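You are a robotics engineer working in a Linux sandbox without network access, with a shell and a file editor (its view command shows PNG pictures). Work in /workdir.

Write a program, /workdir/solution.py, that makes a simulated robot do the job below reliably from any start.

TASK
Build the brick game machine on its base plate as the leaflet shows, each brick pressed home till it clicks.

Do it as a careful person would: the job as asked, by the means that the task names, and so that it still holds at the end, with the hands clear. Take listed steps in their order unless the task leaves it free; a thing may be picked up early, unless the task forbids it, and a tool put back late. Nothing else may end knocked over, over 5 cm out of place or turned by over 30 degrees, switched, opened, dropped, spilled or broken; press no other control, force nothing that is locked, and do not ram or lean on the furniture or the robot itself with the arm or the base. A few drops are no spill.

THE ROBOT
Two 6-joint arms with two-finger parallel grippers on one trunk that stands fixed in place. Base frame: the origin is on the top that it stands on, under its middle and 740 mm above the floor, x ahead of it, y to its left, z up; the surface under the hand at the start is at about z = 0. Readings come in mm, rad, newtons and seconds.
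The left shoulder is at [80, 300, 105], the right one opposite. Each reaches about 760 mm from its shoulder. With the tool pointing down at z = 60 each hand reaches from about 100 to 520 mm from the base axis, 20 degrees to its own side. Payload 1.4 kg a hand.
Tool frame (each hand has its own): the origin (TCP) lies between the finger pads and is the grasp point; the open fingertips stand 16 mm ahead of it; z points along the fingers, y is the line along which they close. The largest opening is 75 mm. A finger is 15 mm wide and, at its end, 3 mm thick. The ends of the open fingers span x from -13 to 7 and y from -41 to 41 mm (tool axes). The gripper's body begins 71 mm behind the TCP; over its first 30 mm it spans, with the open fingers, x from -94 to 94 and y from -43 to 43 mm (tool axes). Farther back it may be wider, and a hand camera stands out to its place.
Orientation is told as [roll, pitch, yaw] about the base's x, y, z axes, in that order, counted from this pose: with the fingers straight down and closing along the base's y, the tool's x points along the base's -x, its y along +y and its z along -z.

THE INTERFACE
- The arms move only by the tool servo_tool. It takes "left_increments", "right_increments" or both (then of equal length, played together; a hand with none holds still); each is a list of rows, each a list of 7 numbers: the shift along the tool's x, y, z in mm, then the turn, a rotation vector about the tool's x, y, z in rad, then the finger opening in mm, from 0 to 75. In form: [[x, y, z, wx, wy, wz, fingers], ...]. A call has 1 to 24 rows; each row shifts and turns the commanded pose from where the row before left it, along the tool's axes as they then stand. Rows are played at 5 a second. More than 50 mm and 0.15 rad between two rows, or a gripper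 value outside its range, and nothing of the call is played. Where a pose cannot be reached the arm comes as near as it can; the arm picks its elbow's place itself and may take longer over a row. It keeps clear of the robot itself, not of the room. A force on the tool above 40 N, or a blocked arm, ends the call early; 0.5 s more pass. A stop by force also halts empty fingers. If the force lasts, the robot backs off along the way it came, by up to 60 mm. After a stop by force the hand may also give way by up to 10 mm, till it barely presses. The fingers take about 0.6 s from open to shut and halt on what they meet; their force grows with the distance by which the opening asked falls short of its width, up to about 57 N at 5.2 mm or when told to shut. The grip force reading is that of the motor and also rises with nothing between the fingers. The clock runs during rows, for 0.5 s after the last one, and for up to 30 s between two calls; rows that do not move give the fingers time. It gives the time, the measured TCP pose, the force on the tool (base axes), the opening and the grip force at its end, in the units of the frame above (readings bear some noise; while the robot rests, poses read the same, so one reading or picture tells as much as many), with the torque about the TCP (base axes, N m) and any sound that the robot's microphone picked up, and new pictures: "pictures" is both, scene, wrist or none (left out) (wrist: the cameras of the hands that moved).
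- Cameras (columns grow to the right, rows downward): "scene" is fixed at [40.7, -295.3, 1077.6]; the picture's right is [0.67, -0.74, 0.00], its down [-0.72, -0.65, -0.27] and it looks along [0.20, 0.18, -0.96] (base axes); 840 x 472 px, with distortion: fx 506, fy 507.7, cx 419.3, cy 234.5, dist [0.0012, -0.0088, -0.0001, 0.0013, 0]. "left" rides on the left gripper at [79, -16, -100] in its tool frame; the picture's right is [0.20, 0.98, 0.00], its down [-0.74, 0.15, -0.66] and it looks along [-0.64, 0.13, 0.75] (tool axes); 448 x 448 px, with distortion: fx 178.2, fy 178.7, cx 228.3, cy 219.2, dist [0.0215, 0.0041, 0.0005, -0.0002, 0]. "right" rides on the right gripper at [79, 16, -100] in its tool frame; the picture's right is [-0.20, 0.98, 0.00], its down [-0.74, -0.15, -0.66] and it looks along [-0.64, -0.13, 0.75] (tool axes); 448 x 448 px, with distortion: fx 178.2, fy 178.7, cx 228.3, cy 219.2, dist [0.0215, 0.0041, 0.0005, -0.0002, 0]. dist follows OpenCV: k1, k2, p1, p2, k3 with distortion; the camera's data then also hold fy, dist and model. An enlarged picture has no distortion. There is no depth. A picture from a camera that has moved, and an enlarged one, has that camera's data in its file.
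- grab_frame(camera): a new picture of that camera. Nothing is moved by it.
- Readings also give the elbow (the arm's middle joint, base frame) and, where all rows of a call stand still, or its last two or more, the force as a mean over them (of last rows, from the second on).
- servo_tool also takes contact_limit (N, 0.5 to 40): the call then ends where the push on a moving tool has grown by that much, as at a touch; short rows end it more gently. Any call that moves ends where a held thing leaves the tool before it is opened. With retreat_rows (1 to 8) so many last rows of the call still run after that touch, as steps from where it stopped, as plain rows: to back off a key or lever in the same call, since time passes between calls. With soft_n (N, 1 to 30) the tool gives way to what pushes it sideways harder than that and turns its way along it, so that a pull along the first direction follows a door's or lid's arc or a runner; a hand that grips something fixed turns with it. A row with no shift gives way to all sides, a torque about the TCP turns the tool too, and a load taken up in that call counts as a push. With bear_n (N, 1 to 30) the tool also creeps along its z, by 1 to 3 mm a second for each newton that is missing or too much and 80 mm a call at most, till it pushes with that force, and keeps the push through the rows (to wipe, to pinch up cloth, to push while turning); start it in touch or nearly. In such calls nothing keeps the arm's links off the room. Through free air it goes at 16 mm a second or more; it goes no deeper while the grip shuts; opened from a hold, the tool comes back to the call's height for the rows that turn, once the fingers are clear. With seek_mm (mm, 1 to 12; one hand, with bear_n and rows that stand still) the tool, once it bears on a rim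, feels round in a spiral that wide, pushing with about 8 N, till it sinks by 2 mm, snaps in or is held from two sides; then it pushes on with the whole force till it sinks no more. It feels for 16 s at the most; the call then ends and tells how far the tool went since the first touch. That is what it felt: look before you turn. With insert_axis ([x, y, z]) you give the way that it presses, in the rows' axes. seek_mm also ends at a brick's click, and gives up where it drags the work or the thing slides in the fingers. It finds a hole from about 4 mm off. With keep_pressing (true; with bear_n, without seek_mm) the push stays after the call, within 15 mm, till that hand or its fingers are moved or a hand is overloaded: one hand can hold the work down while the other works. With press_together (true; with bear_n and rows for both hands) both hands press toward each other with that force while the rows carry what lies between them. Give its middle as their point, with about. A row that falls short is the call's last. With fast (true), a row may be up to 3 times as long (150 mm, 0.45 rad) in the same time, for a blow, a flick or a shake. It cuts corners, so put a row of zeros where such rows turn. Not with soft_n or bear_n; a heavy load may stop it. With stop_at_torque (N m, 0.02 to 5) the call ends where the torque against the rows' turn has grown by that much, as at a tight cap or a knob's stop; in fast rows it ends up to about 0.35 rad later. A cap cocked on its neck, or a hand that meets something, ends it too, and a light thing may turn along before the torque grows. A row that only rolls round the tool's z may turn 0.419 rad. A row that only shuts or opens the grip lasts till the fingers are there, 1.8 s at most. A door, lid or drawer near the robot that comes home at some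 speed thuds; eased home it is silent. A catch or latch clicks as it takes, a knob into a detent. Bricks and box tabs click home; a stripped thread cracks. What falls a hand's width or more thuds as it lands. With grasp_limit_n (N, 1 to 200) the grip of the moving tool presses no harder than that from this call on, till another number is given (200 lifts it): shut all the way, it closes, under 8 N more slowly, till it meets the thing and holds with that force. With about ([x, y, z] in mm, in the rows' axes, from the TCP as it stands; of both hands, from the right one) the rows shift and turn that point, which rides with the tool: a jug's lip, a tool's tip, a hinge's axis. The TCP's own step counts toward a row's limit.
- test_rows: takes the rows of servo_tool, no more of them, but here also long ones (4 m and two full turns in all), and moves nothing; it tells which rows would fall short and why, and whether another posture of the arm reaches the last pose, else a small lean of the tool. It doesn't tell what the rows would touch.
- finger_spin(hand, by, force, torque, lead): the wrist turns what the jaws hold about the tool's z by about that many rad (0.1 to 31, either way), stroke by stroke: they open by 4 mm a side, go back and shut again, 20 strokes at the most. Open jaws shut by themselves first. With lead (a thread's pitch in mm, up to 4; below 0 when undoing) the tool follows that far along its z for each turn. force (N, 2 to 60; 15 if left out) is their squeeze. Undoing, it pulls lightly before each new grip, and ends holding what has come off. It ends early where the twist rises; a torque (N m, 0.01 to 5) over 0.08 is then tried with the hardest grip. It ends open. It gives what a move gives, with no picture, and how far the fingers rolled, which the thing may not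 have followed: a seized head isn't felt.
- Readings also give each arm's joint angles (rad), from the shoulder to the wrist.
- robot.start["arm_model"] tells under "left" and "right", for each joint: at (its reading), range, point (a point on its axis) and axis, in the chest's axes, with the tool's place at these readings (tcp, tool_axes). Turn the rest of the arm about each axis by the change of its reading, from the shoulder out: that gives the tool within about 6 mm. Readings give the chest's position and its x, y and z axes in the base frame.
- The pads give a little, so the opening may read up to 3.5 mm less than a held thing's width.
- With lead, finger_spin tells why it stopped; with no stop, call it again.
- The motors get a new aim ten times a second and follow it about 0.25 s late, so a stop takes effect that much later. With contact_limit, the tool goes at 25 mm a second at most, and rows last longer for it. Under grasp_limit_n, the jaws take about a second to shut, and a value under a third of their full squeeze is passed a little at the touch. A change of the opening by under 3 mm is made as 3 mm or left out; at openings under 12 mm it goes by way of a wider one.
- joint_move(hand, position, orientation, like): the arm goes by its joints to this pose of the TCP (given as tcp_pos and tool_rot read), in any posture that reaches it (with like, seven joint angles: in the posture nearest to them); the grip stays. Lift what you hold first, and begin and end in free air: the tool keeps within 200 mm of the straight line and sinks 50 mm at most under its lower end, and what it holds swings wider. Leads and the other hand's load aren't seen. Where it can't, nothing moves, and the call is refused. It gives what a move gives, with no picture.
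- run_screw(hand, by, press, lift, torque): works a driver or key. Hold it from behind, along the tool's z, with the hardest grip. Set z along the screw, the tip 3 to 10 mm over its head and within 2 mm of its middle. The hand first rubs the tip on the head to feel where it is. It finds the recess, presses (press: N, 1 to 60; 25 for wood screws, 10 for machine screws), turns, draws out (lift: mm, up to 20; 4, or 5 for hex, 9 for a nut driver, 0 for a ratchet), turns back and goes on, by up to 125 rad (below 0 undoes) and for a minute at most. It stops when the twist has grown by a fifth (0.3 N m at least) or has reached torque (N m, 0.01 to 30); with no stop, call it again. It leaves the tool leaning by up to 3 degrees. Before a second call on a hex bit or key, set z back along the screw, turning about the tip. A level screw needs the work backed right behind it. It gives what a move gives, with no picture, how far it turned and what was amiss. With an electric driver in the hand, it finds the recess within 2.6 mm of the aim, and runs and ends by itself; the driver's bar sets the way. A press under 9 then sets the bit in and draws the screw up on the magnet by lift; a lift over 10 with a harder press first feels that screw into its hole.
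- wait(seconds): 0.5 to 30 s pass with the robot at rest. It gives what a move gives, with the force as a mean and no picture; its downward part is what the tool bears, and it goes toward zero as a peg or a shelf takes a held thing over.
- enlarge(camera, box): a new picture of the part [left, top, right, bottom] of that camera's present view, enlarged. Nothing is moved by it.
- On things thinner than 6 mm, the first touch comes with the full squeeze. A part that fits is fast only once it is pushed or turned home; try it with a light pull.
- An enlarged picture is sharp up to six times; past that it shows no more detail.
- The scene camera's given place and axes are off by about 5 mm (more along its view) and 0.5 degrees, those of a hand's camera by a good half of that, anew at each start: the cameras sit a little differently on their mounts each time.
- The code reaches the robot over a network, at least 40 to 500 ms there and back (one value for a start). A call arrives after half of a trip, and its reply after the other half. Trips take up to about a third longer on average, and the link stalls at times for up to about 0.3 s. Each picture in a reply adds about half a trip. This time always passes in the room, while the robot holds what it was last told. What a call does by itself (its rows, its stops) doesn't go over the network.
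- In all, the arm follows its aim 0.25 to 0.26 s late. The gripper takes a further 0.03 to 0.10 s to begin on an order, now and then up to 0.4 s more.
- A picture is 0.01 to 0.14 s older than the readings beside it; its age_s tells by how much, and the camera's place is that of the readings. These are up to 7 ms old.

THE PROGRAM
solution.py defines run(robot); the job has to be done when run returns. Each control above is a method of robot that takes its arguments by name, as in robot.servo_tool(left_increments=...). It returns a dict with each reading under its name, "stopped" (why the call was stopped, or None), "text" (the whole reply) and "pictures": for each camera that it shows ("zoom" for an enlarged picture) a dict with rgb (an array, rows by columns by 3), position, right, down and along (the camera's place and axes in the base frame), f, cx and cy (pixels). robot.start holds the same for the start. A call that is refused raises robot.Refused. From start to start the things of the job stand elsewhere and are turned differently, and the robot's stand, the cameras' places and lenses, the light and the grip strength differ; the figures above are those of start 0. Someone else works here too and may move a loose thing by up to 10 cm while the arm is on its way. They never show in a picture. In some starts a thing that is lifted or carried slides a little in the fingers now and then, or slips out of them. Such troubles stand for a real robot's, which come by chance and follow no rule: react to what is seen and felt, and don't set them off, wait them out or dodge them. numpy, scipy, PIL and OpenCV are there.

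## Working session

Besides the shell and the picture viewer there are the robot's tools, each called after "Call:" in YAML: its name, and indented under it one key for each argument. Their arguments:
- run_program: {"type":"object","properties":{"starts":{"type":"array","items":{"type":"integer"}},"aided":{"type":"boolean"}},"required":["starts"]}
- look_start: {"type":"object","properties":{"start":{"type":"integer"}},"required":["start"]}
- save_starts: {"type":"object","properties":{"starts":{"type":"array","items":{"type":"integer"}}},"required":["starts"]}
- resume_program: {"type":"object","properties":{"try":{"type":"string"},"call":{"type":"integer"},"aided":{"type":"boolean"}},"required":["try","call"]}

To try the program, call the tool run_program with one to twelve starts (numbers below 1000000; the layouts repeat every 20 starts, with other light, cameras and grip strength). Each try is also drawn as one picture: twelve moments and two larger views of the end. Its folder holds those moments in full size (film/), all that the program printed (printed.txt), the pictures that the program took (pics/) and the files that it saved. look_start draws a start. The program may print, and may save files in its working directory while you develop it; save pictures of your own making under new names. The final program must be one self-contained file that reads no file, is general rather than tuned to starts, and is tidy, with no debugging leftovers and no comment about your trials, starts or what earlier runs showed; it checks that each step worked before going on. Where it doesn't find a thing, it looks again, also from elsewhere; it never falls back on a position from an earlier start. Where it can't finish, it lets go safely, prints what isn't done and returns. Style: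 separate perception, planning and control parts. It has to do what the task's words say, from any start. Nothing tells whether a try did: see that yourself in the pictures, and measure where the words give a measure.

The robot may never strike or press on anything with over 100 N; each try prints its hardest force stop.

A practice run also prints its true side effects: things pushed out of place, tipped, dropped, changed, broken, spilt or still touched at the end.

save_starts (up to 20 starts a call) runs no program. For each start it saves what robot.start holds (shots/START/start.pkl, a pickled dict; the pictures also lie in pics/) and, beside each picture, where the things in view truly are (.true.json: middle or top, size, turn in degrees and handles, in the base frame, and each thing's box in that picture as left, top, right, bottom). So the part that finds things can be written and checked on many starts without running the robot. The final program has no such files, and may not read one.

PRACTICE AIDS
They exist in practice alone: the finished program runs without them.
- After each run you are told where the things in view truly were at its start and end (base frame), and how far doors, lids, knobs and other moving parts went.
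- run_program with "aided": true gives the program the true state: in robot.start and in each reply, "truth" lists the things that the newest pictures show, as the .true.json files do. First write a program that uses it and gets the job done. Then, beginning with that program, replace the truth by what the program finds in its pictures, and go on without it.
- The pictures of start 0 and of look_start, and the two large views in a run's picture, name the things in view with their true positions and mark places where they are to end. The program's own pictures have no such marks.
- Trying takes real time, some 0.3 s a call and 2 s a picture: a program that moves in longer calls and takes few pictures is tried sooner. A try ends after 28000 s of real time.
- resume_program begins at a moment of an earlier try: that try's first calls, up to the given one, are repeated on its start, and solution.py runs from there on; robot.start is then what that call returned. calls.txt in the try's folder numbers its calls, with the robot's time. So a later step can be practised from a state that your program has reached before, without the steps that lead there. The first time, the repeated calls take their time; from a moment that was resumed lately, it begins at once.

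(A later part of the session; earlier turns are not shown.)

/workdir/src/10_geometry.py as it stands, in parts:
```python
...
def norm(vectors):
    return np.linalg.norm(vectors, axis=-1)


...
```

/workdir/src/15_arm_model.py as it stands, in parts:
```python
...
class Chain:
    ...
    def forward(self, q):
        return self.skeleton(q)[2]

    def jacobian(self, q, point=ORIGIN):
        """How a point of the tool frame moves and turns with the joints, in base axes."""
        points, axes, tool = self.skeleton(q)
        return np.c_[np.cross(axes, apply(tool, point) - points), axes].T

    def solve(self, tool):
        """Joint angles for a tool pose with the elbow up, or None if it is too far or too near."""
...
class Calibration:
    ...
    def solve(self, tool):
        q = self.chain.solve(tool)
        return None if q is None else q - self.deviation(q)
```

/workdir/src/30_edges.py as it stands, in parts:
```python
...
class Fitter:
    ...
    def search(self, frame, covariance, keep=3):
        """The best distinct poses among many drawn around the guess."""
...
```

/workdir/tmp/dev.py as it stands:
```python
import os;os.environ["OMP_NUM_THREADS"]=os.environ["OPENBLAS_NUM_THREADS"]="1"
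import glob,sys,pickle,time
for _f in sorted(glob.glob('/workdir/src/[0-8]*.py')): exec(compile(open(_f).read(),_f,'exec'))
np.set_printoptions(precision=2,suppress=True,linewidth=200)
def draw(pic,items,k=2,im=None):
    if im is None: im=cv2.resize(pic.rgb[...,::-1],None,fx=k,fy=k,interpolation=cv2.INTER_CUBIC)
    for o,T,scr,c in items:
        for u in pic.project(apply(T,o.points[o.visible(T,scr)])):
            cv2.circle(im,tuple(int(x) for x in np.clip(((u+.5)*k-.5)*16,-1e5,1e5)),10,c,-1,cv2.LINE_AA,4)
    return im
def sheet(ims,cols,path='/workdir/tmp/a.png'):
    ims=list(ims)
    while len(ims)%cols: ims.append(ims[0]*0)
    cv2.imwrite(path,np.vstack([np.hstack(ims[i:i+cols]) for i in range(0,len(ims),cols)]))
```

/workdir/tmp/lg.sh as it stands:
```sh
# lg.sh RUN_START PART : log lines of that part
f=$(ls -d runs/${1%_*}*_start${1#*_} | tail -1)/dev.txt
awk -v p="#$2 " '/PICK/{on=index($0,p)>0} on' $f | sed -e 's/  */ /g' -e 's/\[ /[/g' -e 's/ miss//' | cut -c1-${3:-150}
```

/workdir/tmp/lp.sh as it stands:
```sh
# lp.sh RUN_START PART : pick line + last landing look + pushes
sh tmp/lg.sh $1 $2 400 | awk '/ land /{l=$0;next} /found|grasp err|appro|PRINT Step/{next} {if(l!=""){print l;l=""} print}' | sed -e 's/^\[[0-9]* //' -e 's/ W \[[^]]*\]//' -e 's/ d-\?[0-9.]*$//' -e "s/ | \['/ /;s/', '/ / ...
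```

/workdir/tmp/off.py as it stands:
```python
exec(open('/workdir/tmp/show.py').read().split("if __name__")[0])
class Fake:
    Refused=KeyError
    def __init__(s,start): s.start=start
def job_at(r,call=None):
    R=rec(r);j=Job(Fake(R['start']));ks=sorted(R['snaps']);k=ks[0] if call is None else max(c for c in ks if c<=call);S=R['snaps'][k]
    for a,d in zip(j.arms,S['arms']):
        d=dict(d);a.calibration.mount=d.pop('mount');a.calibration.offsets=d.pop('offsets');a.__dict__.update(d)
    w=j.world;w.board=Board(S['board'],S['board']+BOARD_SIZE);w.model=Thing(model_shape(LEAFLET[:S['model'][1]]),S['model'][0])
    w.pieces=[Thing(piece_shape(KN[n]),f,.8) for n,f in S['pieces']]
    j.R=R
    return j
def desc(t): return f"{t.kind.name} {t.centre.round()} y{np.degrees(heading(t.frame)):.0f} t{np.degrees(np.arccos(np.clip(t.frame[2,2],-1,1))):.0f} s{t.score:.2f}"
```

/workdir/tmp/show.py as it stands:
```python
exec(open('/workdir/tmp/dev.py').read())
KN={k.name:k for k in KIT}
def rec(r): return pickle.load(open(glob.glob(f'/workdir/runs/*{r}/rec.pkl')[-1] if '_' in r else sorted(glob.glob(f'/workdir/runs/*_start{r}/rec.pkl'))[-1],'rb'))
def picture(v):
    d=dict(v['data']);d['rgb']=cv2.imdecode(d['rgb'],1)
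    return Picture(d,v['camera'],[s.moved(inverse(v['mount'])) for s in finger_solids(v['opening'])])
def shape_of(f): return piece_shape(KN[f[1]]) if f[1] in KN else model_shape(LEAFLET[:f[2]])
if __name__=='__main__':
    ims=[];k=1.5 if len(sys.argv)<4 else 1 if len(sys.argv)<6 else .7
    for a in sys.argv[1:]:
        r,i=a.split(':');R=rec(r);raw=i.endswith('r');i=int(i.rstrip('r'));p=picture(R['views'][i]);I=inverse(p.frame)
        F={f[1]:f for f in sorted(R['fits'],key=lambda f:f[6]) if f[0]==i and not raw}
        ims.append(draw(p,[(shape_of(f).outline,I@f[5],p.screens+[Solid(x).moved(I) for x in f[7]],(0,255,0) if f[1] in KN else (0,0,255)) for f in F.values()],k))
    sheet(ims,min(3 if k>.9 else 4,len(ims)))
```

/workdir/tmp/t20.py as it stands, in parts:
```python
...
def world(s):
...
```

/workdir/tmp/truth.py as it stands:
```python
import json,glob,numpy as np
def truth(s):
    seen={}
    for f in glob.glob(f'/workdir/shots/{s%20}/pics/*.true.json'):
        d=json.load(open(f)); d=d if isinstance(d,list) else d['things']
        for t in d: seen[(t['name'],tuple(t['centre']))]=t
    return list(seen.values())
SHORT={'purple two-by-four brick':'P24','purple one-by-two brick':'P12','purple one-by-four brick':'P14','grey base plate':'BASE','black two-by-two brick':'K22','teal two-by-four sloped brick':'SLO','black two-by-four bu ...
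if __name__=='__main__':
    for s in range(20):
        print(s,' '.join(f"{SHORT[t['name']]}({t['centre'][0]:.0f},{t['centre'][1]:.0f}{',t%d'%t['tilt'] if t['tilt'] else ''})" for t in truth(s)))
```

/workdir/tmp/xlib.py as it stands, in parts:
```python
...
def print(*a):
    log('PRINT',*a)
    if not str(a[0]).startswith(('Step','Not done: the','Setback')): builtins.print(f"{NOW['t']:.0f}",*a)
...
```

```bash
cd /workdir && for a in "220 12" "233 12" "225 12" "230 12" "222 7"; do set -- $a; echo "== $a"; sh tmp/lp.sh 031_$1 $2 100 | grep -vE "PICK|Setback|held" | sed -e 's/^c[0-9]* v[0-9]*\] *//' | awk '/^tip/{t=t" "$2":"$NF;next} {if(t!=""){print "  tips",t;t=""} print}' | head -34; done
```

```text
== 220 12
land 0 [0.12 0.06 3.2 1.21 0.41 0.47] 0.70 0.63 F [-3.2 -0.8 1. ] [-0.1 -0.4]
push 3.5 [0.12 0.07 2.81 1.3 0.21 0.56] 0.67 0.64 F [-2.7 0.1 3.1] [-0.1 -0.3]
push 5.0 [0.1 0.11 1.88 1.46 0.55 0.38] 0.71 0.64 F [-2.1 -0.2 3.5] [-0.1 -0.4]
push 7.0 [-0.06 0.09 0.43 1.69 1.56 -0.32] 0.62 0.65 F [-2.5 -0.7 6.1] [-0.2 -0.4]
push 9.0 [-0.06 0.06 0.37 1.61 1.26 -0.31] 0.59 0.65 F [-1.8 -0.7 8.8] [-0.2 -0.4]
run 0 [0. 0.12 0.41 1.48 1.13 -0.11] 0.69 0.64 F [1.3 0.2 1.7] [-0. -0.3]
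SEATED white 1x2 plate
HEARD click press_with_fingertips press
  tips  3.0:80.7]
FINGERTIP white 1x2 plate [8. -40. 81.] True
  tips  4.0:73.7] 9.0:73.4]
HEARD pop press_with_fingertips press
  tips  14.0:72.9]
FINGERTIP black 2x4 plate [-0. -24. 74.] False
  tips  4.0:73.5]
HEARD click, pop press_with_fingertips press
  tips  9.0:73.3]
FINGERTIP black 2x4 plate [-16. -24. 74.] True
  tips  4.0:]
HEARD click, pop press_with_fingertips press
  tips  9.0:73.7]
FINGERTIP black 2x4 plate [16. -24. 74.] True
HEARD click press_with_fingertips press
  tips  4.0:87.1]
HEARD pop press_with_fingertips swing
FINGERTIP purple 1x4 brick [0. 24. 87.] True
  tips  4.0:87.4] 9.0:] 14.0:86.5] 19.0:] 24.0:82.6]
FINGERTIP purple 1x4 brick [-16. 24. 87.] False
  tips  4.0:86.2] 9.0:85.8] 14.0:85.5] 19.0:84.2] 24.0:81.8]
FINGERTIP purple 1x4 brick [16. 24. 87.] False
  tips  4.0:83.1] 9.0:82.7] 14.0:82.3] 19.0:80.7] 24.0:78.9] 29.0:77.1] 34.0:76.5]
FINGERTIP teal sloped brick [0. 0. 87.] False
inspect_model
== 233 12
land 0 [-0.21 0.91 4.55 0.45 -0.31 -0.36] 0.67 0.65 F [-1. 0.7 3.4] [0.3 -0.6]
push 3.5 [-0.1 0.65 3.35 0.92 -0.28 -0.39] 0.67 0.63 F [-1.3 1.7 1.6] [0.2 -0.3]
push 5.0 [-0.11 0.65 3.32 0.89 -0.38 -0.28] 0.67 0.63 F [-3.3 1.9 4.8] [0.2 -0.3]
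push 7.0 [-0.09 0.51 0.71 1.25 -0.32 -0.23] 0.64 0.62 F [-2.1 1.2 5.6] [0.2 -0.2]
push 9.0 [-0.06 0.43 0.67 1. -0.36 -0.16] 0.60 0.63 F [-3.2 1.8 9. ] [0.1 -0.2]
run 0 [-0.01 0.43 0.66 1.21 -0.5 -0.24] 0.67 0.62 F [-1.4 0.8 0. ] [0.3 -0.1]
SEATED white 1x2 plate
  tips  3.0:81.1] 4.5:81.1]
HEARD click press_with_fingertips press
  tips  6.0:80.5]
FINGERTIP white 1x2 plate [8. -40. 81.] True
HEARD pop _go follow
  tips  4.0:74.4]
HEARD click press_with_fingertips press
  tips  9.0:73.4]
FINGERTIP black 2x4 plate [-0. -24. 74.] True
inspect_model
== 225 12
land 0 [0.06 -0.67 4.42 1.02 -0.48 -0.17] 0.75 0.62 F [-3.4 4.3 2.5] [0. 0.2]
push 3.5 [0.05 -0.7 4.39 1.04 -0.56 -0.11] 0.76 0.62 F [-2.4 5.5 2.2] [0. 0.2]
push 5.0 [0.07 -0.73 4.35 1.16 -0.44 -0.19] 0.73 0.62 F [-2.6 4.8 3.9] [0. 0.2]
HEARD pop push press
push 7.0 [0.1 -0.83 4.19 1.5 -0.36 -0.26] 0.74 0.57 F [-3.5 3.1 5. ] [-0.1 0.5]
land 0 [-0.03 0.2 3.39 0.67 -0.23 -0.25] 0.73 0.55 F [-2.5 5.2 1.2] [0. 0.5]
push 3.5 [-0.01 0.18 3.27 0.85 -0.58 0.13] 0.76 0.55 F [-1.2 2.4 3.2] [0. 0.5]
push 5.0 [0.03 0.13 2.78 0.89 -0.75 0.26] 0.76 0.54 F [-2.5 3.2 4.5] [-0.1 0.5]
push 7.0 [-0.04 0.51 0.43 -0.41 -1.28 0.32] 0.70 0.59 F [-1.1 2.1 6.1] [0. 0.1]
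push 9.0 [-0.07 0.53 0.4 -0.35 -1.3 0.42] 0.66 0.59 F [-2.5 4. 8.2] [0. 0.1]
run 0 [-0.04 0.51 0.4 -0.51 -1.42 0.56] 0.73 0.60 F [1.2 -2.5 -0.4] [0.2 0.1]
SEATED white 1x2 plate
  tips  3.0:81.5] 4.5:81.4] 6.0:81.2]
HEARD click press_with_fingertips press
  tips  7.5:81.1]
FINGERTIP white 1x2 plate [8. -40. 81.] True
  tips  3.0:81.3] 4.5:81.2] 6.0:81.1] 7.5:80.7] 9.0:80.7]
FINGERTIP white 1x2 plate [24. -40. 81.] False
  tips  4.0:74.8] 9.0:74.4]
HEARD click press_with_fingertips press
  tips  14.0:73.8]
FINGERTIP black 2x4 plate [-0. -24. 74.] True
inspect_model
== 230 12
land 0 [-0.16 0.06 2.92 -0.16 0.41 -0.29] 0.77 0.74 F [-3.8 -1.6 -0.1] [0.2 -1. ]
push 3.5 [-0.2 0.1 2.62 -0.17 0.63 0.01] 0.75 0.75 F [-2.9 -3.4 3.1] [0.2 -0.9]
push 5.0 [-0.24 0.03 -0.08 -0.42 0.28 0.15] 0.71 0.73 F [-2.5 -1.7 3.9] [0.1 -0.7]
push 7.0 [-0.18 0.18 -0.11 0.02 0.26 0.16] 0.69 0.73 F [-3.1 -1.8 6.7] [0.4 -0.9]
push 9.0 [-0.18 0.11 -0.13 -0.14 0.23 0.04] 0.68 0.74 F [-0.4 -0.5 8.4] [0.3 -1. ]
run 0 [-0.23 0.09 -0.17 -0.2 0.3 0.21] 0.73 0.74 F [3.7 2.8 0.9] [0. -0.9]
SEATED white 1x2 plate
  tips  3.0:81.6] 4.5:81.2] 6.0:81.1] 7.5:] 9.0:80.9]
FINGERTIP white 1x2 plate [8. -40. 81.] False
  tips  3.0:81.1] 4.5:] 6.0:80.6] 7.5:80.6] 9.0:80.3]
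FINGERTIP white 1x2 plate [24. -40. 81.] False
  tips  4.0:74.5] 9.0:73.7] 14.0:73.4] 19.0:72.7] 24.0:69.4]
FINGERTIP black 2x4 plate [-0. -24. 74.] False
  tips  4.0:74.4] 9.0:73.6] 14.0:73.2] 19.0:72.7] 24.0:70.2]
FINGERTIP black 2x4 plate [-16. -24. 74.] False
  tips  4.0:74.3] 9.0:] 14.0:73.3] 19.0:72.8] 24.0:70.2]
FINGERTIP black 2x4 plate [16. -24. 74.] False
  tips  4.0:87.1] 9.0:86.8] 14.0:85.9] 19.0:85.1] 24.0:82.1]
FINGERTIP purple 1x4 brick [0. 24. 87.] False
  tips  4.0:87.2] 9.0:86.5] 14.0:85.8] 19.0:85.1] 24.0:83.1]
FINGERTIP purple 1x4 brick [-16. 24. 87.] False
  tips  4.0:86.1] 9.0:85.4] 14.0:85.1] 19.0:84.2] 24.0:81.1]
FINGERTIP purple 1x4 brick [16. 24. 87.] False
  tips  4.0:83.4] 9.0:82.4] 14.0:81.4] 19.0:80.8] 24.0:77.6] 29.0:75.2] 34.0:74.7]
FINGERTIP teal sloped brick [0. 0. 87.] False
inspect_model
== 222 7
land 0 [-0.48 -0.26 4.21 0.09 0.32 -0.03] 0.67 0.70 F [-2.1 1.9 1.1] [0.3 -1.1]
push 3.5 [-0.12 0.06 3.59 0.28 0.41 -0.09] 0.66 0.70 F [-4.6 4.8 4. ] [0.2 -1.1]
push 17.0 [-0.15 0.04 2.97 0.43 0.59 -0.2 ] 0.69 0.70 F [-5.4 6.8 15.3] [-0.4 -1.4]
push 22.0 [-0.14 -0.15 0.55 0.44 0.46 -0.04] 0.68 0.68 F [-5.6 5. 21.5] [-0.6 -1.6]
obser 27.0 [-0.15 -0.11 0.52 0.5 0.57 -0.23] 0.71 0.71 F [-7.4 7.7 24.5] [-1.4 -2.1]
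push 0 [-0.15 -0.11 0.52 0.5 0.57 -0.23] 0.71 0.71 F [-7.4 7.7 24.5] [-1.4 -2.1]
obser 0 [-0.15 -0.09 0.53 0.53 0.49 -0.17] 0.71 0.71 F [-0.6 1.7 -0.4] [0.4 -1. ]
run 0 [-0.15 -0.09 0.53 0.53 0.49 -0.17] 0.71 0.71 F [-0.6 1.7 -0.4] [0.4 -1. ]
SEATED purple 2x4 brick
HEARD pop press_with_fingertips press
  tips  4.0:66.5]
FINGERTIP purple 2x4 brick [-16. 0. 68.] False
  tips  4.0:63.6] 9.0:]
HEARD click press_with_fingertips press
  tips  14.0:61.5]
FINGERTIP purple 2x4 brick [-16. -16. 68.] True
  tips  4.0:64.8] 9.0:63.5] 14.0:62.3] 19.0:61.4] 24.0:54.5] 29.0:52.9] 34.0:51.7]
FINGERTIP purple 2x4 brick [-16. 16. 68.] False
  tips  4.0:48.6] 9.0:]
HEARD click press_with_fingertips press
  tips  14.0:45.7]
FINGERTIP purple 1x2 brick [24. -16. 49.] True
inspect_model
```

```bash
cd /workdir && sh tmp/lg.sh 031_220 12 120 | tail -48 | grep -vE "land|push" | sed -e 's/^\[[0-9]* //'| head -40
```

```text
c1148 v339] run 0 [0. 0.12 0.41 1.48 1.13 -0.11] 0.69 0.64 F [1.3 0.2 1.7] W [272.4 -247. 80.5] [-0. -0.3] d0.0
c1152 v339] SEATED white 1x2 plate
c1161 v340] HEARD click | ['press_with_fingertips', 'press']
c1161 v340] tip 3.0 F [-4.4 -1.1 2.7] [7.3 -40.6 80.7]
c1165 v340] FINGERTIP white 1x2 plate [8. -40. 81.] True
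c1174 v341] tip 4.0 F [-5.6 -1.3 3.3] [-0.4 -24.4 73.7]
c1175 v341] tip 9.0 F [-4.8 -2.2 10.9] [0.1 -24.3 73.4]
c1176 v341] HEARD pop | ['press_with_fingertips', 'press']
c1176 v341] tip 14.0 F [-3.4 -0.9 15.1] [0.1 -24.5 72.9]
c1180 v341] FINGERTIP black 2x4 plate [-0. -24. 74.] False
c1188 v342] tip 4.0 F [-3.2 -2. 2.2] [-16.5 -24.7 73.5]
c1189 v342] HEARD click, pop | ['press_with_fingertips', 'press']
c1189 v342] tip 9.0 F [-1.5 -1.2 8.3] [-17. -24.9 73.3]
c1193 v342] FINGERTIP black 2x4 plate [-16. -24. 74.] True
c1200 v343] tip 4.0 F [-5.3 -2. 4.5] [14.4 -24.2 74. ]
c1201 v343] HEARD click, pop | ['press_with_fingertips', 'press']
c1201 v343] tip 9.0 F [-4.5 -1.6 8.7] [14. -24.1 73.7]
c1205 v343] FINGERTIP black 2x4 plate [16. -24. 74.] True
c1213 v344] HEARD click | ['press_with_fingertips', 'press']
c1213 v344] tip 4.0 F [-3.3 -0.7 4.1] [0.7 24.2 87.1]
c1215 v344] HEARD pop | ['press_with_fingertips', 'swing']
c1217 v344] FINGERTIP purple 1x4 brick [0. 24. 87.] True
c1227 v345] tip 4.0 F [-4.7 -0.9 3.4] [-16.3 24. 87.4]
c1228 v345] tip 9.0 F [-3.6 -2.6 8.9] [-16.4 23.7 87. ]
c1229 v345] tip 14.0 F [-2. -1.4 12.9] [-16.2 23.5 86.5]
c1230 v345] tip 19.0 F [-4.1 -1.9 19.2] [-16.5 23. 85. ]
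c1231 v345] tip 24.0 F [-3.1 -1.6 23.3] [-16.6 22.8 82.6]
c1237 v345] FINGERTIP purple 1x4 brick [-16. 24. 87.] False
c1244 v346] tip 4.0 F [-4.9 -1.8 3.4] [14.6 23.8 86.2]
c1245 v346] tip 9.0 F [-5.2 -1.1 6.8] [14.6 23.6 85.8]
c1246 v346] tip 14.0 F [-2.5 -1.2 13.9] [14.5 23.7 85.5]
c1247 v346] tip 19.0 F [-4. 0.3 18. ] [15. 23.7 84.2]
c1248 v346] tip 24.0 F [-3.7 -1.9 22.9] [14.2 23.1 81.8]
c1253 v346] FINGERTIP purple 1x4 brick [16. 24. 87.] False
c1261 v347] tip 4.0 F [-5.4 -2.1 3.8] [0.8 -0.3 83.1]
c1262 v347] tip 9.0 F [-4.2 -2.1 9.6] [1.3 -0.3 82.7]
c1263 v347] tip 14.0 F [-4.3 -1.5 14.3] [1.6 -0.3 82.3]
c1264 v347] tip 19.0 F [-2.7 -0.4 19.4] [1.7 -0.7 80.7]
c1265 v347] tip 24.0 F [-2.8 -2.2 22.9] [1.3 -0.7 78.9]
c1266 v347] tip 29.0 F [-3.6 0. 27.1] [1.5 -2.3 77.1]
```

```bash
cd /workdir && python3 tmp/show.py 220:340r 220:342r 220:344r 220:345r 220:347r 220:348r
```

```text
(no output)
```

View /workdir/tmp/a.png

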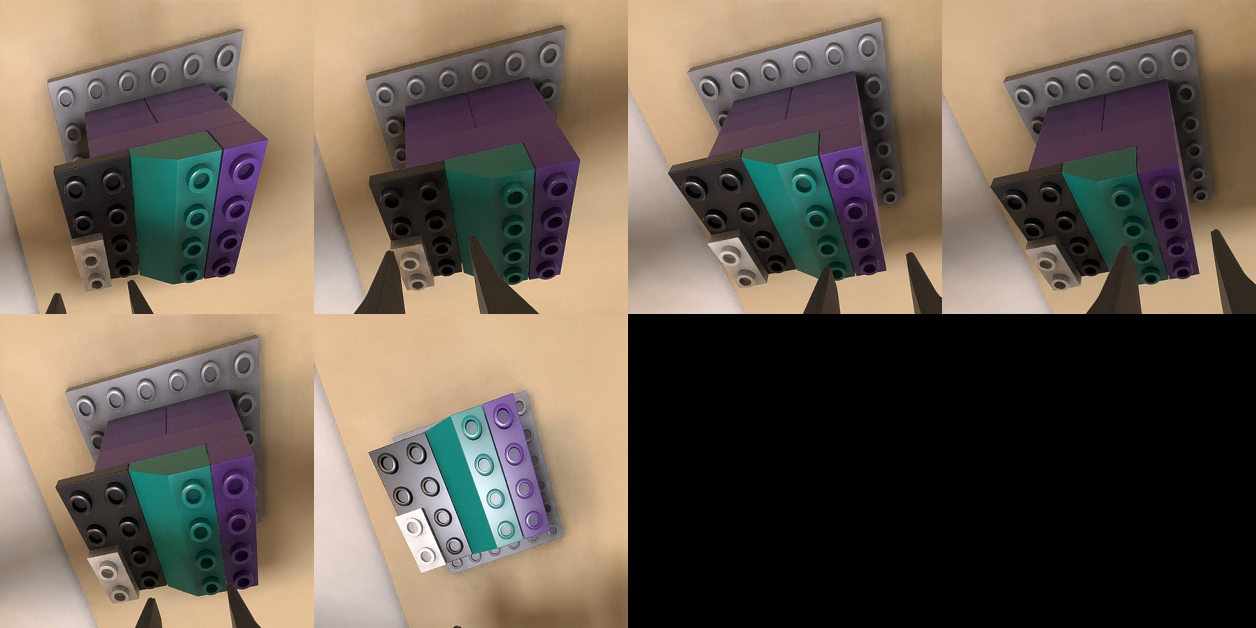

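```bash
cd /workdir && cat > tmp/t42.py <<'E'
import sys,re;sys.path.insert(0,'tmp')
from truth import *
N={'P24':'purple 2x4 brick','P12':'purple 1x2','P14':'purple 1x4','BASE':'grey','K22':'black 2x2','SLO':'teal sloped','KPL':'black 2x4','T24':'teal 2x4','RED':'red','WHI':'white','Y24':'yellow','PPL':'purple 2x4 plate'}
for f in sorted(glob.glob(f'runs/{sys.argv[1]}*/dev.txt')):
    s=int(f.split('start')[-1][:-8]);L=[]
    for l in open(f):
        if 'PICK' in l:break
        m=re.search(r'\]    (.*) \[(.*)\] y.* s(.*)',l)
        if m:L.append((m[1],np.array(m[2].split(),float),m[3]))
    o=[];E=[]
    for t in truth(s):
        k=SHORT[t['name']]
        if k=='BRD':continue
        c=[(np.linalg.norm(p-t['centre']),p,sc) for n,p,sc in L if n.startswith(N[k])];c=min(c,key=lambda c:c[0],default=None)
        if c is None or c[0]>45:o.append(f"MISS {k}{t['centre']} t{t['tilt']}")
        else:E.append(c[1]-t['centre'])
    print(s,len(L),*o,'err mean',np.mean(E,0).round(),'max',np.abs(E).max(0).round(),[(p,sc) for n,p,sc in L if 'black 2x4' in n])
E
python3 tmp/t42.py 031; grep -A4 -h "search_table" runs/031_start{220,222,233,234}/dev.txt | cut -c1-200 | head -50; sed -n 1,8p runs/031_start226/dev.txt | cut -c1-200; sed -n 84,92p runs/031_start226/calls.txt | cut -c1-200
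```

```text
220 18 err mean [-7.  4. -1.] max [11.  7.  4.] [(array([ 383., -102.,   13.]), '0.85')]
222 18 err mean [ 5.  0. -1.] max [12.  6.  4.] [(array([ 402., -220.,   11.]), '0.82')]
223 18 err mean [ 0.  0. -0.] max [4. 4. 3.] [(array([ 402., -182.,   12.]), '0.89')]
224 18 err mean [21.  7. -1.] max [32. 14.  5.] [(array([ 414., -454.,   16.]), '0.82')]
225 18 err mean [13. -1. -1.] max [14.  3.  5.] [(array([350., -68.,  12.]), '0.93')]
226 18 err mean [-7. -5. -2.] max [15. 10.  5.] [(array([ 332., -309.,   15.]), '0.82')]
230 18 err mean [  0. -11.  -1.] max [ 9. 16.  4.] [(array([ 437., -375.,   13.]), '0.96')]
231 18 err mean [-8. -5. -0.] max [24. 12.  5.] [(array([ 323., -206.,   15.]), '0.82')]
233 18 err mean [ 0. -5. -1.] max [11. 13.  4.] [(array([ 422., -238.,   11.]), '0.88')]
234 18 err mean [-5.  1. -0.] max [6. 4. 4.] [(array([ 475., -464.,   10.]), '0.83')]
236 18 err mean [ 6. -2. -1.] max [11.  6.  6.] [(array([ 290., -335.,   13.]), '0.86')]
237 18 err mean [-1.  3.  0.] max [3. 4. 4.] [(array([ 335., -371.,   16.]), '0.89')]
[1448 c975 v279] search_table
[1568 c1024 v302]   found ['black 2x4 plate [ 383. -100.   12.] y93 t178 s0.76']
[1568 c1024 v302]   found []
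[1568 c1024 v302]   found []
[1568 c1024 v302]   found []
--
[989 c791 v233] search_table
[1080 c843 v257]   found []
[1080 c843 v257]   found []
[1080 c843 v257]   found ['black 2x4 plate [ 403. -221.   12.] y127 t179 s0.73']
[1080 c843 v257]   found []
--
[1088 c931 v286] search_table
[1172 c983 v310]   found []
[1172 c983 v310]   found []
[1172 c983 v310]   found ['black 2x4 plate [ 425. -238.   13.] y-2 t0 s0.71']
[1172 c983 v310]   found []
--
[1172 c983 v310] search_table
[1260 c1033 v334]   found []
[1260 c1033 v334]   found ['black 2x4 plate [ 423. -238.   11.] y-2 t1 s0.70']
[1260 c1033 v334]   found []
[1260 c1033 v334]   found ['black 2x4 plate [ 423. -235.   11.] y-2 t1 s0.86']
--
[1260 c1033 v334] search_table
[1351 c1079 v355]   found []
[1351 c1079 v355]   found []
[1351 c1079 v355]   found ['black 2x2 brick [774. 540.  16.] y8 t90 s0.45']
[1351 c1079 v355]   found []
--
[1713 c1110 v320] search_table
[1825 c1159 v343]   found ['black 2x4 plate [ 474. -466.   10.] y164 t1 s0.56']
[1825 c1159 v343]   found ['black 2x4 plate [ 475. -464.   12.] y164 t1 s0.76']
[1825 c1159 v343]   found []
[1825 c1159 v343]   found []
--
[1825 c1159 v343] search_table
[1950 c1212 v368]   found []
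[1950 c1212 v368]   found []
[1950 c1212 v368]   found []
[1950 c1212 v368]   found []
--
[2051 c1264 v384] search_table
[2174 c1315 v407]   found []
[2174 c1315 v407]   found []
[2174 c1315 v407]   found []
[2174 c1315 v407]   found []
[6 c5 v0] mount 0.59
[11 c9 v1] mount 0.56
[170 c88 v36] STOPPED stopped in row 3 (left hand): the force on the tool passed its limit at 59 N (the readings are from after the stop); the commanded pose is now the measured one ['stops so far: 1,
[170 c88 v36] PRINT Setback: the left arm was stopped: stopped in row 3 (left hand): the force on the tool passed its limit at 59 N (the readings are from after the stop); the commanded pose is now th
[174 c91 v37] mount 0.58
[180 c95 v38] mount 0.59
[343 c176 v75] board [ 163.5 -526.5] offsets [array([ 24.38, -15.89,   8.01, -17.32,  -3.63,  12.78]), array([-30.79,  -3.63,  -2.41,  51.72, -20.65, -59.54])]
[343 c176 v75]    purple 2x4 brick [268.  95.  18.] y90 t0 s0.97
84 164.8 s servo_tool
85 165.6 s joint_move
86 168.9 s servo_tool
87 169.1 s enlarge
88 170.3 s servo_tool
89 171.2 s joint_move
90 174.1 s servo_tool
91 174.2 s enlarge
92 176.6 s servo_tool
```

```bash
cd /workdir && cat > tmp/t43.py <<'E'
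exec(open('/workdir/tmp/off.py').read())
j=job_at('226');R=j.R;A={a.hand:a for a in j.arms}
for i in list(range(33,38))+list(range(50,68)):
    v=R['views'][i];a=A[v['hand']];J=a.chain.jacobian(v['q']);F=np.linalg.solve(J.T,np.diag([.5,2,2,.22,.18,.18])*1e3)[:3]
    print(i,v['hand'],v['q'],a.chain.forward(v['q'])[:3,3].round(),'bend',round(v['q'][2]+a.chain.crook,2),'F',norm(F.T).round())
print(a.chain.limits,a.chain.crook)
E
python3 tmp/t43.py; grep -h "black 2x4" runs/031_start{220,222,233,234}/dev.txt | grep -E "PICK|\]    black" | cut -c1-170; grep -h "grey base" runs/031_start{233,234}/dev.txt | head; cat src/35_find.py
```

```text
33 right [ 1.27 -0.25  2.26  0.95  2.37  0.65] [ 217. -133.  100.] bend 2.02 F [ 2.  9. 10.  1.  0.  1.]
34 right [0.32 0.08 1.94 1.01 1.33 0.76] [ 306. -146.   86.] bend 1.7 F [ 2.  8. 10.  1.  0.  1.]
35 right [0.79 0.24 1.65 1.44 1.95 1.85] [ 286. -103.   98.] bend 1.41 F [ 2.  8. 12.  1.  0.  1.]
36 left [-0.64 -0.22  1.44  1.5   1.75 -1.63] [231. 518. 296.] bend 1.2 F [ 2.  8. 14.  1.  0.  1.]
37 left [0.1  0.17 1.71 1.29 1.57 0.12] [324. 269. 109.] bend 1.47 F [ 2.  8. 12.  1.  0.  1.]
50 left [ 0.76 -0.29  1.78  1.29  1.7  -1.75] [303. 160. 222.] bend 1.54 F [ 2.  8. 11.  1.  0.  1.]
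51 left [ 0.75 -0.31  1.78  1.29  1.7  -1.75] [302. 162. 228.] bend 1.54 F [ 2.  8. 11.  1.  0.  1.]
52 left [ 0.65  0.36  1.08  1.37  1.32 -1.61] [404.  41. 212.] bend 0.84 F [ 1. 10. 19.  1.  0.  0.]
53 left [ 0.14 -0.02  1.5   1.31  1.52 -1.62] [401. 288. 223.] bend 1.26 F [ 2.  8. 13.  1.  0.  1.]
54 left [-0.28 -0.41  1.71  1.44  1.45 -1.51] [272. 385. 245.] bend 1.47 F [ 3.  8. 12.  1.  0.  1.]
55 left [-0.2  -0.24  1.69  1.44  1.51  1.19] [302. 297. 218.] bend 1.45 F [ 2.  8. 12.  1.  0.  1.]
56 left [ 0.82 -0.02  1.5   1.33  1.2   0.09] [209.  48. 222.] bend 1.26 F [ 2.  8. 13.  1.  0.  1.]
57 left [ 1.05 -0.15  1.29  1.45  1.55  1.21] [165.  25. 311.] bend 1.05 F [ 2.  9. 15.  1.  0.  1.]
58 left [ 1.07 -0.41  1.65  1.38  1.19  0.88] [ 78.  72. 282.] bend 1.41 F [ 3.  8. 12.  1.  1.  1.]
59 left [ 1.04  0.03  2.36 -0.23  1.11 -1.85] [ 255. -104.  106.] bend 2.12 F [2. 9. 9. 1. 0. 0.]
60 left [ 1.41  0.66  1.1   1.02  1.87 -1.52] [ 230. -189.  118.] bend 0.86 F [ 1. 10. 19.  1.  0.  0.]
61 left [0.65 0.6  1.63 0.24 0.62 0.76] [ 338. -104.   87.] bend 1.39 F [ 1.  8. 12.  1.  0.  1.]
62 left [1.33 0.45 1.43 0.78 2.27 1.42] [ 248. -155.  119.] bend 1.19 F [ 1.  8. 14.  1.  0.  0.]
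63 left [ 0.99  0.04  2.46 -0.37  1.66  1.73] [275. -79.  86.] bend 2.22 F [ 2. 10.  9.  1.  1.  0.]
64 left [0.67 0.94 0.9  1.4  0.97 1.84] [354. -99.  64.] bend 0.66 F [ 1. 12. 24.  1.  0.  0.]
65 right [ 1.01  0.17  1.77  1.46  1.66 -1.36] [ 240. -122.  106.] bend 1.53 F [ 2.  8. 11.  1.  0.  1.]
66 right [ 1.33 -0.29  2.37  0.73  2.39 -0.4 ] [ 239. -132.  113.] bend 2.13 F [2. 9. 9. 1. 0. 1.]
67 right [-0.08  0.04  2.03  1.01  0.77 -0.23] [ 313. -208.  105.] bend 1.79 F [ 2.  8. 10.  1.  0.  1.]
[[-2.58  3.02]
 [-1.54  2.06]
 [ 0.03  3.05]
 [-1.54  1.54]
 [ 0.03  3.11]
 [-2.06  2.06]] -0.2404220635456762
[201 c96 v41]    black 2x4 plate [ 383. -102.   13.] y92 t0 s0.85
[1568 c1024 v302] PICK #11 black 2x4 plate [ 381. -101.   12.] y92 t0 s0.91 right cost 4.3 facing 3 pitch -0.15 studs False skew 0.00 None
[173 c92 v39]    black 2x4 plate [ 402. -220.   11.] y127 t180 s0.82
[1080 c843 v257] PICK #11 black 2x4 plate [ 407. -222.   13.] y127 t1 s0.91 right cost 3.7 facing 3 pitch -0.30 studs False skew 0.00 None
[185 c100 v41]    black 2x4 plate [ 422. -238.   11.] y-2 t0 s0.88
[1351 c1079 v355] PICK #11 black 2x4 plate [ 424. -236.   12.] y-2 t1 s0.77 right cost 13.8 facing 1 pitch 0.00 studs False skew 0.00 [150.   0.   0.]
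[1394 c1108 v360] PICK #11 black 2x4 plate [147.  -1.  10.] y31 t2 s0.84 left cost 3.0 facing 3 pitch -0.30 studs False skew 0.00 None
[204 c95 v41]    black 2x4 plate [ 475. -464.   10.] y164 t1 s0.83
[1950 c1212 v368] PICK #11 black 2x4 plate [ 475. -464.   11.] y164 t1 s0.75 right cost 5.8 facing 3 pitch -0.15 studs False skew 0.00 None
[185 c100 v41]    grey base plate [398.  32.  14.] y-123 t0 s0.00
[204 c95 v41]    grey base plate [ 377. -221.   14.] y-108 t0 s0.00


# =============================================================================
# Perception: finding the board and the things on the table
# =============================================================================

def chroma(picture):
    """Logarithms of brightness, of red over green and of blue over green."""
    red, green, blue = np.log(picture.smooth + 8).transpose(2, 0, 1)
    return green, red - green, blue - green


def morph(mask, operation, width):
    if width > 25:
        small = cv2.resize(np.float32(mask), None, fx=0.5, fy=0.5, interpolation=cv2.INTER_AREA) > 0.4
        return cv2.resize(np.float32(morph(small, operation, width / 2)), mask.shape[::-1]) > 0.5
    disc = cv2.getStructuringElement(cv2.MORPH_ELLIPSE, (max(3, int(width) | 1),) * 2)
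    return cv2.morphologyEx(mask.astype(np.uint8), operation, disc) > 0


def colour_masks(picture, hidden, scale):
    """Where each colour shows. Neutral pieces stand out from table and board by their shade or their studs."""
    light, red, blue = chroma(picture)
    tint = red + 0.52 * blue - 0.045
    tint -= np.median(np.append(tint[np.abs(tint) < 0.14], 0))
    yellow = (blue < -0.62) & (red < 0.75)
    rosy = (tint > 0.13) & ~morph(yellow, cv2.MORPH_DILATE, 2 * scale)
    purple = morph(morph(rosy & (blue > 0.45 * red), cv2.MORPH_OPEN, 3), cv2.MORPH_DILATE, 30 * scale)
    purple &= rosy & ((red < 0.75) | (blue > 0.45 * red))
    masks = {"purple": purple, "red": rosy & ~purple, "teal": (tint < -0.13) & (red < 0.05), "yellow": yellow}
    masks = {colour: morph(morph(mask, cv2.MORPH_OPEN, 3), cv2.MORPH_CLOSE, 6 * scale) for colour, mask in masks.items()}
    vivid = np.any(list(masks.values()), 0)
    rough = cv2.morphologyEx(light, cv2.MORPH_GRADIENT, np.ones((max(3, int(2 * scale)),) * 2)) > 0.16
    bright = light > np.percentile(light, 50)
    dimness = np.median(light[bright]) - light
    cool = red - blue < np.percentile((red - blue)[bright], 85) - 0.22
    free = ~morph(vivid, cv2.MORPH_DILATE, 4 * scale) & ~hidden
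    for colour, shade in (("black", dimness > 1.05), ("white", False), ("grey", cool & (dimness > 0.2))):
        solid = morph(morph((rough | shade) & free, cv2.MORPH_CLOSE, 12 * scale), cv2.MORPH_OPEN, 8 * scale)
        masks[colour] = morph(solid, cv2.MORPH_ERODE, 2 * scale) & ~vivid
    masks["grey"] = morph(morph(masks["grey"], cv2.MORPH_CLOSE, 20 * scale), cv2.MORPH_OPEN, 14 * scale)
    return masks


def find_board(pictures, cell=3.0):
    """The place of the board's rectangle where the colour turns warmest across its edges."""
    corner = np.array([0.0, -900.0])
    grid = np.moveaxis(np.mgrid[0:700 / cell, 0:1800 / cell], 0, -1) * cell + corner
    grid = np.dstack([grid, np.full(grid.shape[:2], BOARD_HEIGHT)])
    votes = np.zeros(grid.shape[:2], np.float32)
    for picture in pictures:
        light, red, blue = chroma(picture)
        plain = (light > np.median(light) - 0.4) & (np.abs(red + 0.52 * blue) < 0.2) & (blue > -0.55)
        pixels = picture.project(apply(inverse(picture.frame), grid))
        weight = np.float32(picture.contains(pixels) & (sample(np.float32(plain), pixels) > 0.5))
        warmth = sample(red - blue, pixels) * weight
        votes += warmth - weight * cv2.blur(warmth, (11, 11)) / (cv2.blur(weight, (11, 11)) + 1e-6)
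    shape = np.pad(np.ones(np.round(BOARD_SIZE / cell).astype(int), np.float32), 6)
    match = cv2.matchTemplate(votes, shape - cv2.blur(shape, (11, 11)), cv2.TM_CCORR)
    low = corner + (np.array(np.unravel_index(match.argmax(), match.shape)) + 5.5) * cell
    return Board(low, low + BOARD_SIZE)


class Finder:
    """Finds things in a picture: patches of colour suggest poses, and the edges decide among them."""

    def __init__(self, picture, board, obstacles=()):
        self.picture, self.board, self.to_camera = picture, board, inverse(picture.frame)
        coarse = np.moveaxis(np.mgrid[2:picture.size[1]:4, 2:picture.size[0]:4][::-1], 0, -1)
        ground = apply(self.to_camera, picture.on_level(coarse.reshape(-1, 2), 0))
        screens = picture.screens + [solid.moved(self.to_camera) for solid in obstacles]
        shadows = [solid.blocks(ground, ORIGIN, 2) for solid in screens]
        self.screens = [solid for solid, shadow in zip(screens, shadows) if shadow.any()]
        hidden = np.any(shadows, 0) | (norm(ground) > 700)
        self.hidden = cv2.resize(np.uint8(hidden).reshape(coarse.shape[:2]), picture.size) > 0
        self.masks = colour_masks(picture, self.hidden, self.scale(picture.on_level(picture.size / 2, BOARD_HEIGHT)))

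    def scale(self, point):
        return self.picture.f / np.clip(apply(self.to_camera, point)[2], 60, 600)

    def pixels(self, frame, points):
        return self.picture.project(apply(self.to_camera @ frame, points))

    def silhouette(self, thing, margin=0):
        image = np.zeros(self.hidden.shape, np.uint8)
        for corners in thing.shape.lumps:
            cv2.fillConvexPoly(image, cv2.convexHull(np.int32(self.pixels(thing.frame, corners) * 4)), 1, shift=2)
        return morph(image, cv2.MORPH_DILATE, 2 * margin * self.scale(thing.centre)) if margin else image > 0

    def mask(self, shape):
        return np.any([self.masks[part.kind.colour] for part in shape.parts], 0) & ~self.hidden

    def find(self, shapes, about=None):
        """All things of these shapes, which share their colours; about limits the heading."""
        left, found = self.mask(shapes[0]), []
        while True:
            count, labels, stats, _ = cv2.connectedComponentsWithStats(np.uint8(morph(left, cv2.MORPH_OPEN, 5)))
            if count == 1:
                return found
            index = 1 + stats[1:, cv2.CC_STAT_AREA].argmax()
            patch = labels == index
            thing = self._identify(shapes, patch, about)
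            if thing and self.silhouette(thing).sum() < 0.7 * patch.sum():
                thing = self._identify(shapes, patch & self.silhouette(thing, 5), about) or thing
                thing.score -= 0.15 * self._cut_off(patch)
            if thing is None:
                left &= ~patch
            else:
                found.append(thing)
                left &= ~self.silhouette(thing, 2.5)

    def _cut_off(self, patch):
        return np.pad(self.hidden[1:-1, 1:-1], 1, constant_values=True)[morph(patch, cv2.MORPH_DILATE, 3)].any()

    def _guesses(self, shapes, middle, about):
        """Ways that a thing may rest with its centre at the pixel."""
        for shape in shapes:
            supports = self.board.supports(self.picture.on_level(middle, 15)) if self.board else [(BOARD_HEIGHT, ORIGIN)]
            for rest, (level, lean) in itertools.product(shape.rests, supports):
                place = shift(self.picture.on_level(middle, level + rest.height)) @ turn(lean)
                for angle in rest.headings if about is None else about + np.arange(-0.7, 0.75, 0.1):
                    yield shape, rest, level, place @ turn(Z * angle) @ rest.frame

    def _ranked(self, shapes, patch, middle, about):
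        """The guesses, each slid to where it covers the patch best; the best of each sort comes first."""
        shrink = min(1.0, 28 / np.sqrt(patch.sum()))
        left, top, width, height = cv2.boundingRect(np.uint8(patch))
        border = 30 if self._cut_off(patch) else 7
        origin = np.array([left, top]) * shrink - border
        worth = cv2.warpAffine(np.float32(np.where(patch, 1, self.hidden - 1.0)), np.c_[np.eye(2) * shrink, -origin],
                               (int(width * shrink) + 2 * border, int(height * shrink) + 2 * border))
        best = {}
        for shape, rest, level, frame in self._guesses(shapes, middle, about):
            hull = cv2.convexHull(np.float32(self.pixels(frame, shape.extremes) * shrink))[:, 0]
            size = np.ptp(hull, axis=0).astype(int)[::-1] + 2
            if (size > worth.shape).any():
                continue
            stencil = cv2.fillConvexPoly(np.zeros(size, np.float32), np.int32((hull - hull.min(0)) * 4), 1, shift=2)
            _, gain, _, at = cv2.minMaxLoc(cv2.matchTemplate(worth, stencil, cv2.TM_CCORR))
            centre = apply(frame, shape.centre)
            slid = self.picture.on_level(middle + (at + origin - hull.min(0)) / shrink, centre[2])
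            sort = shape, id(rest), level, rest.headings[-1] > 4 and frame[1, 0] + frame[1, 2] > 0
            if gain > best.get(sort, (0,))[0]:
                best[sort] = gain, shape, rest, level, shift(slid - centre) @ frame
        ranked = sorted(best.values(), key=lambda entry: -entry[0] * (1 - entry[2].rarity))
        return [entry[1:] for entry in ranked[:8] if entry[0] > 0.75 * ranked[0][0]]

    def _identify(self, shapes, patch, about):
        spots = self.picture.on_level(np.argwhere(patch)[:, ::-1], 15)
        areas = apply(self.to_camera, spots)[:, 2] ** 3 / self.picture.f ** 2 / self.picture.frame[2, 3]
        place = areas @ spots / areas.sum()
        if not 110 < areas.sum() < 60000 or place[0] < 0 or self.board and self.board.before_leaflet(place) < 0:
            return None
        things = []
        for shape, rest, level, frame in self._ranked(shapes, patch, self.pixels(pose(), place), about):
            tilt = 0.05 if self.board is None else 0.12 if 0 < level < BOARD_HEIGHT else 0.012
            covariance = spread([3, 3, 2 if self.board else 12], [tilt, tilt, 0.1], shape.centre, frame[:3, :3].T)
            fit = Fitter(self.picture, shape.outline, self.screens).fit(self.to_camera @ frame, covariance, 2)
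            thing = Thing(shape, self.picture.frame @ fit.frame)
            inside, around = self.silhouette(thing), self.silhouette(thing, 5)
            overlap = (inside & patch).sum() / max(1, ((inside | patch & around) & ~self.hidden).sum())
            in_view = self.picture.contains(self.pixels(thing.frame, shape.extremes)).mean()
            in_view *= 1 - (around & self.hidden).sum() / max(1, around.sum())
            off_rest = norm((thing.frame - frame)[2] @ np.c_[np.eye(4, 3) * 0.5 / (tilt + 0.05), [*shape.centre / 5, 1 / 5]])
            if rest.rarity == 0:
                studs = 0.15 * ((fit.score if fit.rim_score is None else fit.rim_score) - 0.7)
            else:
                studs = 0 if fit.rim_score is None else 0.3 * (min(fit.rim_score, 0.6) - 0.3)
            thing.score = (overlap + fit.score) / 2 + studs - rest.rarity - 0.04 * off_rest ** 2 * bool(self.board)
            thing.notes = overlap, fit.score, fit.rim_score, in_view, level
            if overlap > 0.45 and fit.score > 0.3 and self._shade_suits(shape.kind.colour, inside, around):
                things.append((thing, 1 - in_view))
        thing, unseen = max(things, key=lambda entry: entry[0].score - 0.1 * entry[1], default=(None, 0))
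        if thing:
            thing.score -= unseen * (0.3 if thing.kind is BASE_PLATE else 0.7)
        return thing

    def _shade_suits(self, colour, inside, around):
        light = self.picture.smooth[..., 1]
        return colour != "white" or np.percentile(light[inside], 75) > 0.75 * np.median(light[around & ~inside])
```

```bash
cd /workdir && cat > tmp/t44.py <<'E'
exec(open('/workdir/tmp/off.py').read())
for r in sys.argv[1:]:
    try:j=job_at(r)
    except Exception as e: print(r,'no');continue
    R=j.R;b=[tuple(v['board']) if v['board'] is not None else None for v in R['views'][:80]]
    print(r,[(b.index(x),np.round(x)) for x in dict.fromkeys(b) if x],'plate',j.world.model.frame[:2,3].round(),'centre y',j.world.board.low[1]+400)
E
python3 tmp/t44.py 220 222 224 225 226 230 234 236 237 200 201 202 203 205 206 207 208 209 211 213 217; cat src/33_world.py
```

```text
220 [(36, array([ 224., -616.])), (42, array([ 218., -614.]))] plate [ 307. -232.] centre y -213.5
222 [(35, array([ 232., -518.])), (40, array([ 230., -514.]))] plate [ 347. -115.] centre y -114.5
224 [(35, array([ 238., -608.]))] plate [ 403. -211.] centre y -207.5
225 [(36, array([ 188., -314.])), (40, array([ 188., -316.]))] plate [331. 128.] centre y 83.5
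226 [(36, array([ 172., -116.])), (71, array([ 166., -526.])), (76, array([ 164., -526.]))] plate [ 262. -161.] centre y -126.5
230 [(37, array([ 226., -520.])), (41, array([ 220., -530.]))] plate [ 346. -164.] centre y -129.5
234 [(35, array([ 226., -622.])), (42, array([ 224., -622.]))] plate [ 377. -221.] centre y -222.5
236 [(37, array([ 182., -470.])), (42, array([ 178., -470.]))] plate [270. -71.] centre y -69.5
237 [(37, array([ 224., -610.]))] plate [ 372. -237.] centre y -210.5
200 [(36, array([ 220., -614.])), (42, array([ 218., -614.]))] plate [ 304. -231.] centre y -213.5
201 [(37, array([ 224., -622.])), (44, array([ 220., -622.]))] plate [ 388. -173.] centre y -222.5
202 [(36, array([ 232., -514.])), (39, array([ 230., -518.]))] plate [ 345. -116.] centre y -117.5
203 [(35, array([ 236., -404.]))] plate [350.  -4.] centre y -3.5
205 no
206 [(36, array([ 166., -526.]))] plate [ 261. -162.] centre y -126.5
207 [(34, array([ 220., -298.])), (37, array([ 218., -298.]))] plate [380.  77.] centre y 101.5
208 [(36, array([ 224., -518.])), (40, array([ 224., -520.]))] plate [ 317. -137.] centre y -120.5
209 [(35, array([ 224., -466.])), (40, array([ 220., -466.]))] plate [360. -29.] centre y -66.5
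211 [(37, array([ 214., -524.]))] plate [321. -67.] centre y -123.5
213 [(35, array([ 226., -374.])), (42, array([ 224., -374.]))] plate [397.  33.] centre y 26.5
217 [(35, array([ 226., -610.])), (43, array([ 224., -610.]))] plate [ 371. -234.] centre y -210.5


# =============================================================================
# What is known of the table
# =============================================================================

def block(frame, low, high):
    """A box as its middle's pose and its half sizes."""
    low, high = np.array(low, float), np.array(high, float)
    return frame @ shift((low + high) / 2), (high - low) / 2


def solids(blocks):
    return [Solid(box(-half, half)).moved(frame) for frame, half in blocks]


@dataclass
class Rest:
    """A way to lie on a level top."""
    frame: np.ndarray  # with the thing's centre at the origin
    height: float      # of the centre
    headings: list     # turns about the vertical in which it looks different
    rarity: float


class Shape:
    """Joined parts: a single piece, or the model as far as it is built."""

    def __init__(self, parts):
        self.parts, self.kind = parts, parts[0].kind
        self.outline = Outline.of_parts(parts)
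        self.extremes = np.concatenate([apply(part.frame, part.kind.extremes) for part in parts])
        self.extremes = self.extremes[ConvexHull(self.extremes).vertices]
        self.centre = (self.extremes.min(0) + self.extremes.max(0)) / 2
        self.screens = [Solid(part.kind.extremes).moved(part.frame) for part in parts[-8:]]
        self.blocks, self.lumps = [], []
        stud = np.r_[ring(10) * STUD_RADIUS, ring(10) * STUD_RADIUS + STUD_HEIGHT * Z]
        for part in parts:
            corners, studs, radius = part.kind.solid.corners, part.kind.studs, STUD_RADIUS * (X + Y)
            self.blocks += [block(part.frame, corners.min(0), corners.max(0)),
                            block(part.frame, studs.min(0) - radius, studs.max(0) + radius + STUD_HEIGHT * Z)]
            self.lumps += [apply(part.frame, lump) for lump in (corners, *(studs[:, None] + stud))]
        self.rests = [self._rest(ORIGIN, self.kind.symmetry if len(parts) == 1 else 1, 0)]
        if self.kind is not BASE_PLATE:
            self.rests.append(self._rest(np.pi * X, self.kind.symmetry, 0.12))
        self.all_rests = list(self.rests)
        if self.kind.height == BRICK_HEIGHT:
            sides = [self._rest(np.pi / 2 * side, 1, 0.04) for side in (X, Y, -X, -Y, 1.5 * X)]
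            self.rests += sides[:{1: 5, 2: 2}.get(self.kind.symmetry, 1)]
            self.all_rests += sides[:4]

    def plus(self, part):
        return model_shape(tuple(each for each in LEAFLET if each in self.parts or each is part))

    def minus(self, parts):
        return model_shape(tuple(each for each in self.parts if each not in parts))

    def uncovered(self):
        """The parts on the base plate of which a stud shows."""
        return [part for part in self.parts[1:]
                if norm(apply(part.frame, part.kind.studs)[:, None] - self.outline.studs).min() < 1]

    def _rest(self, tipping, symmetry, rarity):
        frame = turn(tipping) @ shift(-self.centre)
        headings = np.linspace(0, 2 * np.pi / symmetry, {1: 28, 2: 14, 4: 12}.get(symmetry, 1), endpoint=False)
        return Rest(frame, -apply(frame, self.extremes)[:, 2].min(), headings, rarity)


@functools.cache
def piece_shape(kind):
    return Shape((Part(kind, pose()),))


def lookalikes(kind):
    """The shapes of all pieces that have this kind's colour."""
    return [piece_shape(other) for other in KIT if other.colour == kind.colour]


@functools.cache
def model_shape(parts):
    return Shape(parts)


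@dataclass(eq=False)
class Thing:
    shape: Shape
    frame: np.ndarray
    score: float = 0.0
    seen_closely: bool = False

    @property
    def kind(self):
        return self.shape.kind

    @property
    def centre(self):
        return apply(self.frame, self.shape.centre)

    @property
    def extremes(self):
        return apply(self.frame, self.shape.extremes)

    @property
    def footprint(self):
        return cv2.convexHull(np.float32(self.extremes[:, :2]))

    @property
    def blocks(self):
        return [(self.frame @ frame, half) for frame, half in self.shape.blocks]

    def coincides(self, other, reach):
        """Whether the two are likely one and the same, or cannot both be there."""
        overlap, _ = cv2.intersectConvexConvex(self.footprint, other.footprint)
        if overlap > 0.4 * min(cv2.contourArea(self.footprint), cv2.contourArea(other.footprint)):
            return True
        return self.kind.look == other.kind.look and norm((self.centre - other.centre)[:2]) < reach


@dataclass
class Board:
    """The board that the work lies on; its sides run along the table's."""
    low: np.ndarray
    high: np.ndarray

    def inside(self, points):
        """How far within its edges the points lie."""
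        return np.minimum(points[..., :2] - self.low, self.high - points[..., :2]).min(-1)

    def height(self, points):
        return BOARD_HEIGHT * (self.inside(points) > 0)

    def before_leaflet(self, point):
        """Below 0 for a point where the leaflet stands."""
        return max(self.high[0] + 25 - point[0], abs(point[1] - (self.low[1] + self.high[1]) / 2) - 330)

    def supports(self, point):
        """Height and lean of what may bear a piece near this point: board, table or the board's edge."""
        depths = np.r_[point[:2] - self.low, self.high - point[:2]]
        options = [(BOARD_HEIGHT, ORIGIN)] * int(depths.min() > -15) + [(0.0, ORIGIN)] * int(depths.min() < 10)
        for depth, axis in zip(depths, (-Y, X, Y, -X)):
            if depth < 15 and depths.min() > -45:
                options += [(0.6 * BOARD_HEIGHT, axis * angle) for angle in (0.2, 0.38)]
        return options


@dataclass
class World:
    board: Board = None
    model: Thing = None
    pieces: list = field(default_factory=list)

    @property
    def things(self):
        return self.pieces + [self.model] * (self.model is not None)

    def renew(self, pieces):
        """Newly seen pieces take the place of those known there."""
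        self.pieces = [old for old in self.pieces if not any(new.coincides(old, 35) for new in pieces)] + pieces
```

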